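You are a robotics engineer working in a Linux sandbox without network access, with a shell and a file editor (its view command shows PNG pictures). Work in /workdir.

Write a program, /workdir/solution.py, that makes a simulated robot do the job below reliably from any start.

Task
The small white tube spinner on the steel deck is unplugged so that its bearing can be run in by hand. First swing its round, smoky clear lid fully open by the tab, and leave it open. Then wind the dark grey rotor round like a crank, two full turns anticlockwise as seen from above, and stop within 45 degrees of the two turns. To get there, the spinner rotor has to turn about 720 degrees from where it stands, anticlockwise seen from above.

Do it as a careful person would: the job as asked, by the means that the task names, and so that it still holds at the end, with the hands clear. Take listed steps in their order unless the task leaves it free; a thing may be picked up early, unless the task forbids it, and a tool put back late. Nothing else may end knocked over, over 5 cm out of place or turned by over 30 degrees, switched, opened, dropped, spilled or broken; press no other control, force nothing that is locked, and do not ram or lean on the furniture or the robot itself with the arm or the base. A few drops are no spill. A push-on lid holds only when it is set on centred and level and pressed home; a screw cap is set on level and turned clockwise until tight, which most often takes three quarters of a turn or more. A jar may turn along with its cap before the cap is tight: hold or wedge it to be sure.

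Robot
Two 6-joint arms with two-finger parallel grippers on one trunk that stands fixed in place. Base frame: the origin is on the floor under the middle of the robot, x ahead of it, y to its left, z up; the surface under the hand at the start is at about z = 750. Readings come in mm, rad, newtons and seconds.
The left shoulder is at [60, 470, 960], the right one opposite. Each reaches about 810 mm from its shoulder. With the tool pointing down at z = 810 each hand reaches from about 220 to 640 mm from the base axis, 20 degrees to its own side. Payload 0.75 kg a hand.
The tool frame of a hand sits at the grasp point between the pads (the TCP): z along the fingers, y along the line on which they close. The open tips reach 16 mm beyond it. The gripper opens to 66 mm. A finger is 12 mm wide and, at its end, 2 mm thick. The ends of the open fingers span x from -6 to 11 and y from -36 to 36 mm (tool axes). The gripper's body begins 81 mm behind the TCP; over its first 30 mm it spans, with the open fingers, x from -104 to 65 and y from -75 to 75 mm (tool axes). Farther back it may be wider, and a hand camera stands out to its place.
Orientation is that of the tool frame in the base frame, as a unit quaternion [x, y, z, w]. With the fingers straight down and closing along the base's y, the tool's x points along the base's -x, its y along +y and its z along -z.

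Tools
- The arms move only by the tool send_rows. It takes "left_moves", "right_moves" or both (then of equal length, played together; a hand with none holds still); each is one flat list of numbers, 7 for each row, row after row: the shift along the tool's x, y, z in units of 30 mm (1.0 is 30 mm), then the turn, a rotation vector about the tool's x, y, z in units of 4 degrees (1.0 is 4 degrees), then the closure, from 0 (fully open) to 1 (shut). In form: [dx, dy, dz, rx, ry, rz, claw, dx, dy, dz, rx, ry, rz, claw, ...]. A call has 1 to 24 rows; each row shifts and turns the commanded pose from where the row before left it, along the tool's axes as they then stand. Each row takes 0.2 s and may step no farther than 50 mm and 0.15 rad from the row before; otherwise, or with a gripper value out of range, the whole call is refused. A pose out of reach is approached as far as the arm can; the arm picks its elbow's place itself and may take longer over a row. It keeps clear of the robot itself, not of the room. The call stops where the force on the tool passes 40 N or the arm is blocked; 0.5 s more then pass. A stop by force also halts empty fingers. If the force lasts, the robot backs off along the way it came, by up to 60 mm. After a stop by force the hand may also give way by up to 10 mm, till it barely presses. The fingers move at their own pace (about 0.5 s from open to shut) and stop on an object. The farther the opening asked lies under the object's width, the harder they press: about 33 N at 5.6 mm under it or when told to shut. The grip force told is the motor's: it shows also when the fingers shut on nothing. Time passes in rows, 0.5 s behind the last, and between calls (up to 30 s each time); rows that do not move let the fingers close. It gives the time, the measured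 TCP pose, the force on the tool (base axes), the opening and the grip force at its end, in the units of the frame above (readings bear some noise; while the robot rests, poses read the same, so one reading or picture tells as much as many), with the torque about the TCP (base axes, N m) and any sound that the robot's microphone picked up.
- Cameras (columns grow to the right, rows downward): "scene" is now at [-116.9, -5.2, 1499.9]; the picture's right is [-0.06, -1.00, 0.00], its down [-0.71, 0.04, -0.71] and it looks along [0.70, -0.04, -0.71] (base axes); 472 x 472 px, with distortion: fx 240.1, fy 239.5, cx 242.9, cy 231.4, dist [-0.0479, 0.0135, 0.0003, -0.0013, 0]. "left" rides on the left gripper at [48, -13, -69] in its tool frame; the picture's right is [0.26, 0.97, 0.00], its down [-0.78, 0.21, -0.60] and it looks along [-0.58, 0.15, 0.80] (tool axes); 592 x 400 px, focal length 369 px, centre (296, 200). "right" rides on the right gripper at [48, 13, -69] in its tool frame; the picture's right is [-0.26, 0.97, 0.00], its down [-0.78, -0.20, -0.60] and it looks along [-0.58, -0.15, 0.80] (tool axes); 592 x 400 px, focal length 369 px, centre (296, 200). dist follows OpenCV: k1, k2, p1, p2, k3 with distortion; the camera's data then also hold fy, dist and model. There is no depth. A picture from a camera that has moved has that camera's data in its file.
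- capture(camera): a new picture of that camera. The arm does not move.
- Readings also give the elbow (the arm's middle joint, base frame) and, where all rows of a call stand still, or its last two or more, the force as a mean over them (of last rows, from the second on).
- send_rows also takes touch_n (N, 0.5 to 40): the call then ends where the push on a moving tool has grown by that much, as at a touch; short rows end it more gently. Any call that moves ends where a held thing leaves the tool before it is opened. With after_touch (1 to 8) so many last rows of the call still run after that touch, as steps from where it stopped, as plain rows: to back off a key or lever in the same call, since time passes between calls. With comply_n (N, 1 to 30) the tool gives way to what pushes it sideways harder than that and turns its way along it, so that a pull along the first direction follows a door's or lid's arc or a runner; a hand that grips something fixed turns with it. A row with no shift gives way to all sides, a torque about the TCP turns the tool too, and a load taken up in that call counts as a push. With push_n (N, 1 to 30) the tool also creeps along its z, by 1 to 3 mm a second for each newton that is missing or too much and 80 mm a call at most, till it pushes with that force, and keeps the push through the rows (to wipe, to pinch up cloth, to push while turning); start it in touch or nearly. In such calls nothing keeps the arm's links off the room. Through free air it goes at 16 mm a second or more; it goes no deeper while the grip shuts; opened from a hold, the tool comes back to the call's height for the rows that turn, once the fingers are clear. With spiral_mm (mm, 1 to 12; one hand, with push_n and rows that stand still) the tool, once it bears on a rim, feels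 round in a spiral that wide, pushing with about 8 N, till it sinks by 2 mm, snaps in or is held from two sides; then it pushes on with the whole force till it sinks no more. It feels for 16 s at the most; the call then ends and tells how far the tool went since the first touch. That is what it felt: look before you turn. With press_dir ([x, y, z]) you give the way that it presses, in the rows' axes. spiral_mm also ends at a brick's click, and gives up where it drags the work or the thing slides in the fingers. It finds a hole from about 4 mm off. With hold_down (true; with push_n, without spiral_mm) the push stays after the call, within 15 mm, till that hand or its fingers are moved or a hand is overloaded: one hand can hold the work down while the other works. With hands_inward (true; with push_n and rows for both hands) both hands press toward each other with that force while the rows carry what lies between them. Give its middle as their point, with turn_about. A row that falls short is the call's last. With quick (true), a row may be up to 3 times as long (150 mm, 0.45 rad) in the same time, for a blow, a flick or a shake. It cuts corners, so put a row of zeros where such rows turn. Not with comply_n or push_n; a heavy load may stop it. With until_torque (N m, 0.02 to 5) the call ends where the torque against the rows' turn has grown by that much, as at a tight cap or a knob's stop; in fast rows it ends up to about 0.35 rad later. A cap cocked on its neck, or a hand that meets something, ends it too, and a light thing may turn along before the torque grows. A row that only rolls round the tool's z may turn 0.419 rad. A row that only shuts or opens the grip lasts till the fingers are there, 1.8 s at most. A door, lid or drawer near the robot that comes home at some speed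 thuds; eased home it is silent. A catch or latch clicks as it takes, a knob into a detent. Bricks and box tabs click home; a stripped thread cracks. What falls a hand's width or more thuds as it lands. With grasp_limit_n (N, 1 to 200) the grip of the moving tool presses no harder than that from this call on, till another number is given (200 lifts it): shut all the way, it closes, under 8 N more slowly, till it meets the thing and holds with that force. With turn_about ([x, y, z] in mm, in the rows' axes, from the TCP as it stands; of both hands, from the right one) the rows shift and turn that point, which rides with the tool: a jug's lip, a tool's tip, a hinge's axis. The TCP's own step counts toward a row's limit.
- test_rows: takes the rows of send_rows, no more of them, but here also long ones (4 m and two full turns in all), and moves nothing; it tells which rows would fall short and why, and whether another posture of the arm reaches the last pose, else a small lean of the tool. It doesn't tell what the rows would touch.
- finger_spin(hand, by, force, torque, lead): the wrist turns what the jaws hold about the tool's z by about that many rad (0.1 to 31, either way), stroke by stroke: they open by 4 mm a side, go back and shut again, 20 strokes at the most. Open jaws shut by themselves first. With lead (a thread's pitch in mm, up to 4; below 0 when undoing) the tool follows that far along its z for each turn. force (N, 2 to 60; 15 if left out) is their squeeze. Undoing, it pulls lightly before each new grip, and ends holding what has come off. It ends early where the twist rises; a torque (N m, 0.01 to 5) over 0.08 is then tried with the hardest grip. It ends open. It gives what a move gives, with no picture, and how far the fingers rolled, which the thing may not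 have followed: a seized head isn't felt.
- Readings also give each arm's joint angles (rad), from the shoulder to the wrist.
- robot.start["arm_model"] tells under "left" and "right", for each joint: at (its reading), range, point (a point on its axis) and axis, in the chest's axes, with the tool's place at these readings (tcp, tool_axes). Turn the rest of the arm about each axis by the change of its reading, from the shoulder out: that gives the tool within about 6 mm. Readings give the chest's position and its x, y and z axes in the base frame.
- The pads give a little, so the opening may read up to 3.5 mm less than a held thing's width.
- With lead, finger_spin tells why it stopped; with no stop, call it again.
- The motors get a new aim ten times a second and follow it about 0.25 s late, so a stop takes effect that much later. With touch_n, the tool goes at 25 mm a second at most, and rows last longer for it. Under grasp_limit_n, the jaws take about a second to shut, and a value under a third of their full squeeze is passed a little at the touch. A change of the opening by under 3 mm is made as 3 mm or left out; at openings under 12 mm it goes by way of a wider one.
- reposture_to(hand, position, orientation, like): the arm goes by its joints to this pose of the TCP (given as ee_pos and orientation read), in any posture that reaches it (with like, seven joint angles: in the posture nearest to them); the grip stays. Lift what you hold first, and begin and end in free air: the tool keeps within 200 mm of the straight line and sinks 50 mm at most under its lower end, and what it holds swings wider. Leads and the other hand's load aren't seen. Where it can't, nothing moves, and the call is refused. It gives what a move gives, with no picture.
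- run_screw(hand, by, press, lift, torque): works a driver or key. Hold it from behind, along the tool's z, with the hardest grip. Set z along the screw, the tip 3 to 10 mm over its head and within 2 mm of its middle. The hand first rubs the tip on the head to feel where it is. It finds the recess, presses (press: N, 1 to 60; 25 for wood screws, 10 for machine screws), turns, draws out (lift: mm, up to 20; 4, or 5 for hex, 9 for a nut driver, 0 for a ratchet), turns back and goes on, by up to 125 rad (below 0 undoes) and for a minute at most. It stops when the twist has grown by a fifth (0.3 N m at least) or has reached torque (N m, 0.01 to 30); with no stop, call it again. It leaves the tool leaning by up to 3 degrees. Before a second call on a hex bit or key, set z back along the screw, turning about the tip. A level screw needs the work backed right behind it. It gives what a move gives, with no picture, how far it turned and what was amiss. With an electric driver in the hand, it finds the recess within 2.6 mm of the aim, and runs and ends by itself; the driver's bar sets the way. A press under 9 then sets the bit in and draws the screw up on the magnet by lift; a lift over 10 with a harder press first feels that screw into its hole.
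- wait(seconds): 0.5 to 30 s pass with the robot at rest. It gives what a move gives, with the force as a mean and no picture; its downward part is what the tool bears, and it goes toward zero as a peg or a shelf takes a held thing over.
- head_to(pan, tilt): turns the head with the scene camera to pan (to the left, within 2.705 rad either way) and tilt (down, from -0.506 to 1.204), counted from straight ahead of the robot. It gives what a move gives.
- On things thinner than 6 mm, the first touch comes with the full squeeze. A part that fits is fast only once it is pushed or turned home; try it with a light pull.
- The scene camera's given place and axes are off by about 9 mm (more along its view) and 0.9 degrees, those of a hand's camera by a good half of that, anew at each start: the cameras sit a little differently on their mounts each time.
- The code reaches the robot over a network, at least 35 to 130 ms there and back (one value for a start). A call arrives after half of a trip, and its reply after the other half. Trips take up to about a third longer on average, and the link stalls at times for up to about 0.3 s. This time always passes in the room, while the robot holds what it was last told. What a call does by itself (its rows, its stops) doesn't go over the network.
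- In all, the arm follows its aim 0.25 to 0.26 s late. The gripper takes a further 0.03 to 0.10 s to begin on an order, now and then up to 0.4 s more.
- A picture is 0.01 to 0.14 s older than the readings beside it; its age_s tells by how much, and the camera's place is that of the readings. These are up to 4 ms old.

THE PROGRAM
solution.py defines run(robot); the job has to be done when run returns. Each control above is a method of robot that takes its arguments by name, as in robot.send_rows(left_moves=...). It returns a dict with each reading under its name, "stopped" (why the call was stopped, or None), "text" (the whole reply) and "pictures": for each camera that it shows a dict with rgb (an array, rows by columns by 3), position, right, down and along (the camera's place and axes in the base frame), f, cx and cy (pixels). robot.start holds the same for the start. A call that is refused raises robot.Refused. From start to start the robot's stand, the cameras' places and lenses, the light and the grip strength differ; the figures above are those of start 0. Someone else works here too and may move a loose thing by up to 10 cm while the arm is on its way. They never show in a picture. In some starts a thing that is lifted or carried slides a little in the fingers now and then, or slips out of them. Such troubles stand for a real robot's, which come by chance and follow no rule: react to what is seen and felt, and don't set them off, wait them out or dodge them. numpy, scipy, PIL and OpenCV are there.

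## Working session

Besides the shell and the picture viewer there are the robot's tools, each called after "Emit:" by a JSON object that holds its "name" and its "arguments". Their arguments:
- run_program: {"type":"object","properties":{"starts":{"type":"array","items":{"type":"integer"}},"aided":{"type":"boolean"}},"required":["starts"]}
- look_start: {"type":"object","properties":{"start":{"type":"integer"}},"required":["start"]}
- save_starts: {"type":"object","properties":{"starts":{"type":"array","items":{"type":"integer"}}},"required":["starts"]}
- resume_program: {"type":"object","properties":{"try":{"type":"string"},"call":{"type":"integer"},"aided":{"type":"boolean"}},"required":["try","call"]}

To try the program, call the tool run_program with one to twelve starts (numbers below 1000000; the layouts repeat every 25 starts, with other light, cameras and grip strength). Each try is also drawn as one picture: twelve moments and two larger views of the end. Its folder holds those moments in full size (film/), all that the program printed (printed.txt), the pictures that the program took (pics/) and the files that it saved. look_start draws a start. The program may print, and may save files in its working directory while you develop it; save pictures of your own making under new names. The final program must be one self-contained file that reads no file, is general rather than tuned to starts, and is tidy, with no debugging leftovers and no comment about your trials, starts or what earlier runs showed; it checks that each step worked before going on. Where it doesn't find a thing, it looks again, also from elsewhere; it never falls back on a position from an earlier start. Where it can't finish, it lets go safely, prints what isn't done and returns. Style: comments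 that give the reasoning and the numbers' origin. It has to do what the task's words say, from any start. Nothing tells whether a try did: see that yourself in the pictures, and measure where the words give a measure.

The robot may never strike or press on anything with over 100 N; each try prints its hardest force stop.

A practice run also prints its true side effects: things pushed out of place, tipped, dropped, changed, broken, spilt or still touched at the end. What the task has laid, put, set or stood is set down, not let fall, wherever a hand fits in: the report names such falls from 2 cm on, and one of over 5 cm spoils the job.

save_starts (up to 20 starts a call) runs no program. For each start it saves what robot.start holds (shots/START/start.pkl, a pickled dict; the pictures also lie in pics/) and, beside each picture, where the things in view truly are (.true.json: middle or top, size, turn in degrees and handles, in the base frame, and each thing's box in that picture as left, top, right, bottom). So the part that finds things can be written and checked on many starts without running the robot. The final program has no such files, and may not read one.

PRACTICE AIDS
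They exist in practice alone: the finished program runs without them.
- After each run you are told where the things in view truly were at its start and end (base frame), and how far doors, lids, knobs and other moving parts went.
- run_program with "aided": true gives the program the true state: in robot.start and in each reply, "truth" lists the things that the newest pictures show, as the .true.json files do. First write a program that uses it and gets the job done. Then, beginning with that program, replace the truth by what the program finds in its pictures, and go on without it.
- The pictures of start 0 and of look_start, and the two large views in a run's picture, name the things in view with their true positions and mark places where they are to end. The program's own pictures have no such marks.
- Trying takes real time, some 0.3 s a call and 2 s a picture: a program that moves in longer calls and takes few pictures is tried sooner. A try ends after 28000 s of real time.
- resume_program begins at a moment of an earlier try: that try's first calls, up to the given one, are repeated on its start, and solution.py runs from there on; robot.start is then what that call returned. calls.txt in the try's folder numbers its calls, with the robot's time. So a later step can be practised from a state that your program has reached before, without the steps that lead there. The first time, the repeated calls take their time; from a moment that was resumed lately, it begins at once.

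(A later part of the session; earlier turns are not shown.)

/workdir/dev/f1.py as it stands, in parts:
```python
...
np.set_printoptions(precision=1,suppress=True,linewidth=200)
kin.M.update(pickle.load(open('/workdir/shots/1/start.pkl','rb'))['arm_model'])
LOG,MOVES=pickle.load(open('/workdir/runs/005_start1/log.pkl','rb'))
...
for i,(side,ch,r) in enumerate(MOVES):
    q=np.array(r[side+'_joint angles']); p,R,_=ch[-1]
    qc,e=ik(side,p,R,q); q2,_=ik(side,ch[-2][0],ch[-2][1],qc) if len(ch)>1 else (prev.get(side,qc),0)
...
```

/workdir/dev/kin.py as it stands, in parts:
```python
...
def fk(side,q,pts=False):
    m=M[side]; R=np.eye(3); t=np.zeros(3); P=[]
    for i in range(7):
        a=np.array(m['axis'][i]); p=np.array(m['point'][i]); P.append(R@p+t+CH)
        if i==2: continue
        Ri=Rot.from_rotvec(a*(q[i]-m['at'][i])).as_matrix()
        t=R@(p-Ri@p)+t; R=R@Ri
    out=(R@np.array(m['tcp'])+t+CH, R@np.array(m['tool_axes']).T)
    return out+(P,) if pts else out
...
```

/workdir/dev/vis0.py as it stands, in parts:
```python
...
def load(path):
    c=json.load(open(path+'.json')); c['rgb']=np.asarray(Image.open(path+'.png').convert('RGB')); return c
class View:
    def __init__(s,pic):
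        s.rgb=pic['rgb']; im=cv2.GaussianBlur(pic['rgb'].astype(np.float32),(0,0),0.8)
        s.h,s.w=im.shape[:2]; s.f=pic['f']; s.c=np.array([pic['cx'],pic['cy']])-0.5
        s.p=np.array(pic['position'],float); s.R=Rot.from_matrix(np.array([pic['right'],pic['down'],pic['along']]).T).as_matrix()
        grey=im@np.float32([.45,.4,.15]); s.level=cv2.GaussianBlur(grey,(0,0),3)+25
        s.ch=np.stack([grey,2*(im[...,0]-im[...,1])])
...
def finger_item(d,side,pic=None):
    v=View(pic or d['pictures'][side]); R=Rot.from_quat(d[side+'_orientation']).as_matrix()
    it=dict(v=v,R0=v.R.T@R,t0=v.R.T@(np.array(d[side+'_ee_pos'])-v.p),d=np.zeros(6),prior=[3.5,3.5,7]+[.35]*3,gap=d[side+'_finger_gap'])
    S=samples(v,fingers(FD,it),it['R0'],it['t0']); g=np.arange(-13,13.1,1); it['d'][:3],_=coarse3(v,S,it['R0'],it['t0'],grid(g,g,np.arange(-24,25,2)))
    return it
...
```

```bash
mkdir -p /workdir/dev/v1 && cd /workdir/dev && cat > main.py <<'EOF'
"""Swing the tube spinner's lid open by its tab, then crank the rotor two turns anticlockwise."""
from collections import namedtuple

import cv2
import numpy as np
from numpy.linalg import inv, norm
from scipy.ndimage import map_coordinates
from scipy.spatial.transform import Rotation

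X, Y, Z = np.eye(3)


class Trouble(Exception):
    """A step did not work out."""


# ---------------------------------------------------------------- poses

def shift(point):
    pose = np.eye(4)
    pose[:3, 3] = point
    return pose


def turn(axis, degrees, about=(0, 0, 0)):
    pose = np.eye(4)
    pose[:3, :3] = Rotation.from_rotvec(np.radians(degrees) * np.asarray(axis)).as_matrix()
    return shift(about) @ pose @ shift(-np.asarray(about))


def pointing(point, z, x):
    """The pose at a point with its z as given and its x as near to the given way as can be."""
    z = np.asarray(z) / norm(z)
    y = np.cross(z, x) / norm(np.cross(z, x))
    pose = shift(point)
    pose[:3, :3] = np.c_[np.cross(y, z), y, z]
    return pose


def moved(pose, points):
    return np.asarray(points) @ pose[:3, :3].T + pose[:3, 3]


def rotvec(pose):
    return Rotation.from_matrix(pose[:3, :3]).as_rotvec()


def nudge(step):
    """The pose of a shift (mm) and a rotation vector (degrees)."""
    pose = shift(step[:3])
    pose[:3, :3] = Rotation.from_rotvec(np.radians(step[3:6])).as_matrix()
    return pose


def between(start, end, mm, degrees):
    """Poses along the straight way from start to end, no farther apart than given."""
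    step = inv(start) @ end
    step = np.r_[step[:3, 3], np.degrees(rotvec(step))]
    count = int(max(norm(step[:3]) / mm, norm(step[3:]) / degrees)) + 1
    return [start @ nudge(step * k / count) for k in range(1, count + 1)]


def heading(degrees):
    return np.array([np.cos(np.radians(degrees)), np.sin(np.radians(degrees)), 0])


def grid(*axes):
    return np.stack(np.meshgrid(*axes), -1).reshape(-1, len(axes)).astype(float)


def span(limit, step):
    return np.arange(-limit, limit + step / 2, step)


# ---------------------------------------------------------------- shapes

HINGE = np.array([0, 68, 4.0])
LID_OPEN = 105
LID_RADIUS = 65
TOP_HEIGHT = 812
POST_CIRCLE, POST_TOP = 33, 42
FINGER_TIP = np.array([3.4, 0, 16])
OPEN_GAP = 66

BODY, LID, ROTOR = range(3)
DARK, BRIGHT, GREEN = range(3)
Part = namedtuple('Part', 'name points look group hidden_by', defaults=(DARK, BODY, ()))


def rings(centre, *profile, count=24):
    """Points of a round solid, from its (radius, height) profile."""
    circle = np.array([heading(a) for a in np.arange(count) * 360 / count])
    return np.concatenate([centre + radius * circle + height * Z for radius, height in profile])


def lid_swing(angle):
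    return turn(-X, angle, HINGE)


def spinner_parts(lid, rotor):
    bare = lid > 60
    solid = ('rotor',) if bare else ('lid',)
    shell = rings(0, (63, 0.3), (63, 66.9), (59, 71.3), (31.5, 76.4), (1, 76.8), count=48)
    tab = grid((-15.5, 15.5), (-81.4, -62.9), (56.6, 62.8))
    parts = [
        Part('display', grid((-52.9, 8.7), (-106.8, -89), (0.3,)), GREEN, BODY, solid + ('tab', 'button')),
        Part('button', rings((40, -98, 0), (9, 3.1), (9, 9), (8, 10)), GREEN, BODY, solid + ('tab',)),
        Part('hinge', grid((-24.7, 24.7), (65.4, 73.2), (0, 8.2)), DARK, BODY, solid),
        Part('lid', moved(lid_swing(lid), shell), DARK, LID, ('tab', 'hinge', 'rotor')),
        Part('tab', moved(lid_swing(lid), tab), DARK, LID)]
    if bare:
        parts += [Part('rotor', rings(0, (46.7, 2.9), (46.7, 7.6), count=48), DARK, BODY, ('rotor',)),
                  Part('hub', rings(0, (9, 31.7)), BRIGHT)]
        for quarter in range(4):
            foot = POST_CIRCLE * heading(rotor + 90 * quarter)
            parts += [Part('rotor', rings(foot, (10.1, 7.6), (10.1, POST_TOP)), DARK, ROTOR, ('rotor',)),
                      Part('hole', rings(foot, (7.2, POST_TOP)), DARK, ROTOR)]
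    return parts


def finger_ends(gap):
    g = gap / 2
    end = np.r_[grid((-1.5, 8.3), (g - 0.4, g + 1.6), (16,)), grid((-15.4, 16.6), (g + 3.3, g + 18.3), (-24,))]
    return [end, end * (1, -1, 1)]


def finger_roots(gap, start):
    g = gap / 2
    root = np.r_[grid((-15.4, 16.6), (g, g + 18.3), (start,)), grid((-24, 22), (g + 5, g + 29), (-48,))]
    return [root, root * (1, -1, 1)]


def hand_solids(gap):
    g = gap / 2
    return finger_ends(gap) + [
        np.r_[finger_ends(gap)[0], grid((-30, 30), (g, g + 42), (-81,))] * (1, side, 1) for side in (1, -1)] + [
        grid((-35, 35), (-75, 75), (-81, -200)), grid((-104, 65), (-25, 25), (-60, -130))]


# ---------------------------------------------------------------- seeing

Edges = namedtuple('Edges', 'points pixels normals look group')
Fit = namedtuple('Fit', 'pose lid rotor found support')


class View:
    """A picture, made ready for laying outlines on it."""

    def __init__(self, picture):
        rgb, self.f = picture['rgb'], picture['f']
        self.centre = np.array([picture['cx'], picture['cy']]) - 0.5
        if picture.get('dist') is not None:
            lens = np.array([[self.f, 0, self.centre[0]], [0, picture['fy'], self.centre[1]], [0, 0, 1]])
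            self.f, self.centre = 2 * self.f, 2 * self.centre
            ideal = np.array([[self.f, 0, self.centre[0]], [0, self.f, self.centre[1]], [0, 0, 1]])
            maps = cv2.initUndistortRectifyMap(lens, np.asarray(picture['dist'], float), None, ideal,
                                               (2 * rgb.shape[1], 2 * rgb.shape[0]), cv2.CV_32FC1)
            rgb = cv2.remap(rgb, *maps, cv2.INTER_CUBIC, borderMode=cv2.BORDER_REPLICATE)
        self.rgb = rgb
        self.size = np.array(rgb.shape[1::-1])
        self.pose = pointing(picture['position'], picture['along'], picture['right'])
        smooth = cv2.GaussianBlur(rgb.astype(np.float32), (0, 0), 0.8)
        grey = smooth @ np.float32([0.45, 0.4, 0.15])
        self.level = cv2.GaussianBlur(grey, (0, 0), 3) + 25
        self.layers = np.stack([grey, -grey, 2 * (smooth[..., 0] - smooth[..., 1])])
        blurred = [cv2.GaussianBlur(layer, (0, 0), 2.5) for layer in self.layers]
        self.slopes = np.stack([np.dstack(np.gradient(b)[::-1]) / self.level[..., None] for b in blurred])

    def pixels(self, points):
        return points[..., :2] / np.maximum(points[..., 2:], 5) * self.f + self.centre

    def hull(self, points):
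        """Outline of a convex solid: its corners' indices, and each side's outward normal and offset."""
        pixels = self.pixels(points)
        corners = cv2.convexHull(pixels.astype(np.float32), returnPoints=False)[:, 0]
        sides = np.roll(pixels[corners], -1, 0) - pixels[corners]
        lengths = norm(sides, axis=1) + 1e-9
        normals = np.c_[sides[:, 1], -sides[:, 0]] / lengths[:, None]
        return corners, lengths, normals, (normals * pixels[corners]).sum(1)

    def edges(self, parts, pose, screens):
        """Points 4 px apart on those outlines of the parts that nothing hides."""
        def outside(hull, pixels, margin):
            return (pixels @ hull[2].T - hull[3]).max(1) > margin

        hulls = [self.hull(moved(pose, part.points)) for part in parts]
        screens = [self.hull(screen) for screen in screens]
        pieces = []
        for part, hull in zip(parts, hulls):
            corners, lengths, normals, _ = hull
            count = int(np.clip(lengths.sum() / 4, 16, 250))
            along = (np.arange(count) + 0.5) * lengths.sum() / count
            side = np.searchsorted(np.cumsum(lengths), along)
            share = (np.cumsum(lengths)[side] - along) / lengths[side]
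            ends = part.points[corners]
            points = ends[side] * share[:, None] + np.roll(ends, -1, 0)[side] * (1 - share[:, None])
            pixels = self.pixels(moved(pose, points))
            shown = ((pixels > 3) & (pixels < self.size - 4)).all(1)
            for other, other_hull in zip(parts, hulls):
                if other is not part and other.name in part.hidden_by:
                    shown &= outside(other_hull, pixels, 2)
            for screen in screens:
                shown &= outside(screen, pixels, 4)
            pieces.append([a[shown] for a in (points, pixels, normals[side], np.full(count, part.look),
                                              np.full(count, part.group))])
        return Edges(*map(np.concatenate, zip(*pieces)))

    def search(self, parts, pose, screens, shifts):
        """Try the shifts (camera axes); give the score and pose where the outlines lie best on edges."""
        edges = self.edges(parts, pose, screens)
        if len(edges.points) < 30:
            return 0, pose
        edges = Edges(*(a[::len(a) // 160 + 1] for a in edges))
        pixels = np.rint(self.pixels(np.float32(moved(pose, edges.points)) + np.float32(shifts)[:, None]))
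        column, row = np.moveaxis(np.clip(pixels, 0, self.size - 1).astype(int), -1, 0)
        slope = (self.slopes[edges.look, row, column] * edges.normals).sum(-1)
        scores = (np.tanh(slope / 0.03) * ((pixels >= 0) & (pixels < self.size)).all(-1)).mean(1)
        return scores.max(), shift(shifts[scores.argmax()]) @ pose

    def nearest_edges(self, edges, sigma):
        """For each outline point: how far along its normal the picture's edge lies, and how sure that is."""
        steps = span(np.ceil(2.5 * sigma) + 2, 1)
        column, row = np.moveaxis(edges.pixels[:, None] + edges.normals[:, None] * steps[:, None], -1, 0)
        layer = np.broadcast_to(edges.look[:, None], row.shape)
        profile = map_coordinates(self.layers, [layer, row, column], order=1, mode='nearest')
        slope = (profile[:, 2:] - profile[:, :-2]) / 2
        before, here, after = slope[:, :-2], slope[:, 1:-1], slope[:, 2:]
        peak = (here > before) & (here >= after) & (here > 0)
        offset = steps[2:-2] + np.clip((before - after) / np.minimum(before - 2 * here + after, -1e-6) / 2, -0.5, 0.5)
        contrast = here / map_coordinates(self.level, [row, column], order=1, mode='nearest')[:, 2:-2]
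        weight = peak * contrast ** 2 / (contrast ** 2 + 0.04 ** 2) * np.exp(-(offset / sigma) ** 2 / 2)
        total = weight.sum(1)
        return (weight * offset).sum(1) / (total + 1e-9), total / (total + 0.3), weight.max(1) > 0.35

    def refine(self, shape, pose, lid, rotor, screens, doubt, sigmas=(8, 6, 5, 4, 3, 3, 2, 2, 1.5, 1, 1)):
        """Pull the outlines onto the edges by least squares, within the doubt about the given state."""
        gone, stiffness = np.zeros(8), 1 / np.square(doubt)
        for sigma in sigmas:
            edges = self.edges(shape(lid, rotor), pose, screens)
            if len(edges.points) < 30:
                return Fit(pose, lid, rotor, np.zeros(3), 0)
            offset, weight, found = self.nearest_edges(edges, sigma)
            seen = moved(pose, edges.points)
            pull = np.c_[edges.normals, -(edges.normals * seen[:, :2]).sum(1) / seen[:, 2]] * self.f / seen[:, 2:]
            pull = pull @ pose[:3, :3]
            twist = np.radians(np.cross(edges.points, pull))
            about_hinge = np.radians(np.cross(edges.points - HINGE, pull)) @ -X
            jacobian = np.c_[pull, twist, about_hinge * (edges.group == LID), twist @ Z * (edges.group == ROTOR)]
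            weighted = jacobian.T * weight / (2 * sigma ** 2)
            step = np.linalg.solve(weighted @ jacobian + np.diag(stiffness), weighted @ offset - stiffness * gone)
            gone += step
            pose, lid, rotor = pose @ nudge(step), lid + step[6], rotor + step[7]
        self.last = edges, found
        return Fit(pose, lid, rotor, np.bincount(edges.group[found], minlength=3), found.mean())


# ---------------------------------------------------------------- moving

WRIST = 200
REACH = 577


class Arm:
    """One arm, moved by its joints so that their friction can be allowed for."""

    JOINTS = [0, 1, 3, 4, 5, 6]

    def __init__(self, robot, side):
        self.robot, self.side = robot, side
        start, model = robot.start, robot.start['arm_model'][side]
        chest = pointing(start['chest position'], start['chest axes'][2], start['chest axes'][0])
        self.zero, self.limits = (np.array(model[key], float)[self.JOINTS] for key in ('at', 'range'))
        self.axes = np.array(model['axis'], float)[self.JOINTS] @ chest[:3, :3].T
        self.axes /= norm(self.axes, axis=1, keepdims=True)
        self.points = moved(chest, model['point'])[self.JOINTS]
        self.home = chest @ pointing(model['tcp'], model['tool_axes'][2], model['tool_axes'][0])
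        self.shoulder = self.points[1]
        self.take(start)
        self.aim, self.closure = self.tool, 0.0
        self.way = np.ones(6, int)
        self.lead = np.array([[-4, -28, -9, -4, -6, -6], [4, 13, 10, 4, 6, 6]]) / 1000
        self.read_mount = inv(self.tool) @ View(start['pictures'][side]).pose
        self.mount = None
        self.skew = np.eye(4)

    def take(self, reply):
        self.q = np.array(reply[self.side + '_joint angles'], float)[self.JOINTS]
        self.gap = reply[self.side + '_finger_gap']
        self.tool = shift(reply[self.side + '_ee_pos'])
        self.tool[:3, :3] = Rotation.from_quat(reply[self.side + '_orientation']).as_matrix()

    def forward(self, q):
        """The tool's pose at these joint angles, and its Jacobian."""
        pose, axes, points = np.eye(4), [], []
        for axis, point, angle in zip(self.axes, self.points, np.degrees(q - self.zero)):
            axes.append(pose[:3, :3] @ axis)
            points.append(moved(pose, point))
            pose = pose @ turn(axis, angle, point)
        pose = pose @ self.home
        return pose, np.c_[np.cross(axes, pose[:3, 3] - points), WRIST * np.array(axes)].T

    def solve(self, goal, q):
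        """Joint angles for a pose, by damped Newton steps from q; None if the arm can't take it."""
        for _ in range(60):
            pose, jacobian = self.forward(q)
            error = np.r_[goal[:3, 3] - pose[:3, 3], WRIST * rotvec(goal @ inv(pose))]
            if norm(error) < 0.05:
                break
            step = np.linalg.solve(jacobian.T @ jacobian + 10 * np.eye(6), jacobian.T @ error)
            q = q + step / max(1, np.abs(step).max() / 0.4)
            q[:3] = np.clip(q[:3], *self.limits[:3].T)
        else:
            return None
        if q[4] < 0:
            q = np.r_[q[:3], q[3] + np.pi, -q[4], q[5] + np.pi]
        q = (q + np.pi) % (2 * np.pi) - np.pi
        return q if ((q > self.limits[:, 0] + 0.05) & (q < self.limits[:, 1] - 0.05)).all() else None

    def stretch(self, goal):
        return norm(moved(goal, -WRIST * Z) - self.shoulder)

    def track(self, goals):
        path, q = [], self.q
        for goal in goals:
            q = self.solve(goal, q)
            if q is None:
                raise Trouble(f'the {self.side} arm does not reach there')
            path.append(q)
        return path

    def send(self, aims, **options):
        rows, last = [], self.aim
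        for aim in aims:
            for pose in between(last, aim, 45, 8):
                step, last = inv(last) @ pose, pose
                rows.append(np.r_[step[:3, 3] / 30, np.degrees(rotvec(step)) / 4, self.closure])
        for first in range(0, len(rows), 24):
            moves = np.ravel(rows[first:first + 24]).tolist()
            reply = self.robot.send_rows(**{self.side + '_moves': moves}, **options)
            self.take(reply)
            if reply['stopped'] or 'out of reach' in reply['text']:
                self.aim = self.tool
                raise Trouble(f'the {self.side} arm stopped: {reply["stopped"] or "out of reach"}')
        self.aim = last

    def follow(self, path, free=True):
        aims, last = [], self.q
        for q in path:
            turning = np.abs(q - last) > 0.002
            self.way = np.where(turning, q > last, self.way)
            last = np.where(turning, q, last)
            aims.append(self.forward(q + self.lead[self.way, range(6)])[0])
        self.send(aims)
        if free:
            self.lead[self.way, range(6)] += 0.7 * np.clip(path[-1] - self.q, -0.02, 0.02)

    def settle(self, goal):
        for _ in range(4):
            if norm(goal[:3, 3] - self.tool[:3, 3]) < 1.5:
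                return
            self.follow(self.track([goal]))

    def slide(self, goal, mm=20, free=True):
        self.follow(self.track(between(self.tool, goal, mm, 5)), free)

    def travel(self, goal):
        end = self.track([goal])[0]
        count = int(np.abs(end - self.q).max() / 0.07) + 1
        self.follow(np.linspace(self.q, end, count + 1)[1:])

    def grip(self, gap, **options):
        self.closure = 1 - gap / OPEN_GAP
        self.send([self.aim], **options)

    def view(self):
        return View(self.robot.capture(camera=self.side)['pictures'][self.side])

    def find_mount(self, view):
        parts = [Part('finger', end) for end in finger_ends(self.gap)]
        pose = inv(self.read_mount)
        screens = [moved(pose, root) for root in finger_roots(self.gap, -22)]
        _, pose = view.search(parts, pose, screens, grid(span(13, 1), span(13, 1), span(24, 2)))
        screens = [moved(pose, root) for root in finger_roots(self.gap, -22)]
        fit = view.refine(lambda *_: parts, pose, 0, 0, screens, (5, 5, 5, 0.35, 0.35, 0.35, 1, 1), (5, 4, 3, 2, 1, 1))
        if fit.support > 0.7:
            self.mount = inv(fit.pose)


# ---------------------------------------------------------------- the job

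LID_ANGLES = np.arange(0, LID_OPEN + 1, 7.5)
QUARTER = np.arange(-45, 45, 5)
PINCH_GAP = 30


def tab_grip(slant):
    slope = np.radians(19 - slant)
    corner = np.array([2, -(LID_RADIUS + 2 + 2 * np.sin(slope)) / np.cos(slope), 60])
    return pointing(corner, heading(slant), -Y) @ shift((1.5, 0, -16))


class Job:
    def __init__(self, robot):
        self.robot = robot
        self.arms = [Arm(robot, 'left'), Arm(robot, 'right')]
        self.frame = None
        self.lid = 0.0
        self.rotor = None

    def goal(self, arm, pose):
        return self.frame @ pose @ inv(arm.skew)

    def park(self, arm):
        out = np.sign(arm.shoulder[1])
        arm.travel(pointing((280, 260 * out, 1070), -Z, -X))

    def survey(self):
        for arm in self.arms:
            self.park(arm)
        for pan, tilt in ((0, 0.87), (0.25, 0.75), (-0.25, 0.95)):
            self.robot.head_to(pan=pan, tilt=tilt)
            view = View(self.robot.capture(camera='scene')['pictures']['scene'])
            fit = find_in_scene(view, self.lid, self.rotor or 0)
            if fit.support > 0.55:
                seen = view.pose @ fit.pose
                self.frame = shift(seen[:3, 3]) @ turn(Z, np.degrees(rotvec(seen)[2]))
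                return
        raise Trouble('the spinner is not to be seen')

    def look(self, arm, lids=None, reach=36):
        view = arm.view()
        tool = view.pose @ inv(arm.read_mount)
        pose = inv(tool @ arm.skew @ arm.mount) @ self.frame
        screens = [moved(inv(arm.mount), s) for s in finger_ends(arm.gap) + finger_roots(arm.gap, -24)]
        shifts = grid(span(reach, 2), span(reach, 2), span(reach // 8 * 8, 8))
        rotor = self.rotor or 0
        tries = [(*view.search(spinner_parts(lid, rotor), pose, screens, shifts), lid) for lid in lids or [self.lid]]
        _, pose, lid = max(tries, key=lambda t: t[0])
        if lid > 60:
            near = grid(span(4, 2), span(4, 2), (0,))
            tries = [(*view.search(spinner_parts(lid, rotor + a), pose, screens, near), rotor + a) for a in QUARTER]
            _, pose, rotor = max(tries, key=lambda t: t[0])
        fit = view.refine(spinner_parts, pose, lid, rotor, screens, (20, 20, 20, 4, 4, 4, 5 if lid else 0.5, 10))
        if fit.support < 0.55:
            raise Trouble(f'the {arm.side} camera does not find the spinner')
        seen = tool @ arm.mount @ fit.pose
        true_tool = turn(Z, np.degrees(rotvec(seen)[2])) @ inv(seen) @ tool
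        arm.skew[:3, :3] = tool[:3, :3].T @ true_tool[:3, :3]
        self.frame = tool @ arm.skew @ inv(inv(seen) @ tool)
        self.lid = fit.lid
        return fit


def find_in_scene(view, lid, rotor):
    parts, camera = spinner_parts(lid, rotor), inv(view.pose)
    shifts = grid(span(72, 4), span(72, 4), (0,)) @ camera[:3, :3].T
    tries = [view.search(parts, camera @ shift((x, y, TOP_HEIGHT)) @ turn(Z, yaw), [], shifts)
             for x, y, yaw in grid((330, 470, 610), span(280, 140), span(40, 10))]
    tries.sort(key=lambda t: -t[0])
    doubt = (20, 20, 2, 0.5, 0.5, 10, 0.5, 10)
    return max((view.refine(spinner_parts, pose, lid, rotor, [], doubt, (4, 3, 2, 1.5, 1.5)) for _, pose in tries[:5]),
               key=lambda fit: fit.support)
EOF
cat > t_scene.py <<'EOF'
import pickle,time,sys
from main import *
from PIL import Image
np.set_printoptions(precision=1,suppress=True,linewidth=200)
ims=[]
def draw(v,sc=1):
    im=((v.rgb/255.)**.8*255).astype('uint8').copy(); e,f=v.last
    for u,k in zip(e.pixels,f): cv2.circle(im,tuple(int(round(x)) for x in u),1,(0,255,0) if k else (255,0,0),-1)
    return im
for s in range(25):
    d=pickle.load(open(f'/workdir/shots/{s}/start.pkl','rb')); t=time.time()
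    v=View(d['pictures']['scene']); fit=find_in_scene(v,0,0); seen=v.pose@fit.pose
    import json; T={x['name']:x for x in json.load(open(f'/workdir/shots/{s}/pics/000_scene.true.json'))['things']}
    C=np.array(T.get('spinner rotor',T.get('spinner lid',{})).get('pivot',[0,0,0]))
    v.refine(spinner_parts,fit.pose,0,0,[],[.01]*8,(1.5,))
    print(s,round(fit.support,2),seen[:3,3]-C,np.degrees(rotvec(seen)),round(time.time()-t,1))
    u=v.pixels(moved(inv(v.pose),C)).astype(int); im=draw(v); ims.append(cv2.resize(im[u[1]-70:u[1]+70,u[0]-70:u[0]+110],None,fx=2,fy=2))
Image.fromarray(np.vstack([np.hstack(ims[i:i+5]) for i in range(0,25,5)])).save('/workdir/z.png')
EOF
python3 t_scene.py
```

```text
0 0.68 [-17.5   4.9  -0.9] [ 0.1 -0.   1.3] 1.9
1 0.69 [-16.8  -7.7  -3.1] [-0.   0.1  0.3] 1.7
2 0.76 [10.6 -8.1  1.3] [-0.2 -0.1  0.9] 1.6
3 0.69 [19.6 10.2  1.3] [ 0.1 -0.1  0.7] 1.4
4 0.78 [ 3.1 -9.7  0.9] [-0.1 -0.  -1. ] 1.4
5 0.73 [-12.2   3.9   1.6] [-0.1 -0.1  1.3] 1.6
6 0.63 [-16.4   0.8  -0.4] [0.1 0.1 0.2] 1.4
7 0.75 [-3.2  5.8 -0.3] [-0.  -0.   1.2] 1.4
8 0.8 [12.3  4.2  0.9] [-0.1 -0.1  0.5] 1.6
9 0.74 [-4.3  0.3  0.1] [ 0.1  0.  -0.2] 1.8
10 0.74 [ -8.5 -21.8   1.7] [-0.1 -0.1  0.7] 1.5
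11 0.74 [20.  19.1  1.2] [ 0.  -0.1  1.2] 1.6
12 0.76 [ 1.6 18.2  0.3] [-0.  -0.   0.2] 1.5
13 0.78 [22.6 -2.3  2.1] [-0.  -0.1  0.9] 1.5
14 0.77 [-4.5 14.2 -0.5] [ 0.1 -0.   0.9] 1.6
15 0.76 [ 0.8 13.4  0.7] [-0.1 -0.   1.2] 1.6
16 0.66 [-17.5 -11.2  -1.6] [-0.   0.  -0.5] 1.6
17 0.79 [-16.5  15.2  -0.8] [0.1 0.  0.1] 1.6
18 0.84 [ 2.   4.2 -0.3] [-0.1 -0.1  0.9] 1.6
19 0.69 [-11.3   4.4   0.2] [-0.  -0.  -0.4] 1.6
20 0.78 [3.6 4.1 0.8] [ 0.2 -0.   1.5] 1.8
21 0.79 [-13.9 -15.2  -0.2] [-0.  -0.   0.7] 1.5
22 0.71 [7.1 9.1 0.3] [-0.1 -0.1  0.4] 1.7
23 0.72 [-15.4  -9.2  -1.1] [ 0.   0.1 -0. ] 1.5
24 0.7 [27.3  2.4  2.4] [-0.2 -0.2  1.3] 1.5
```

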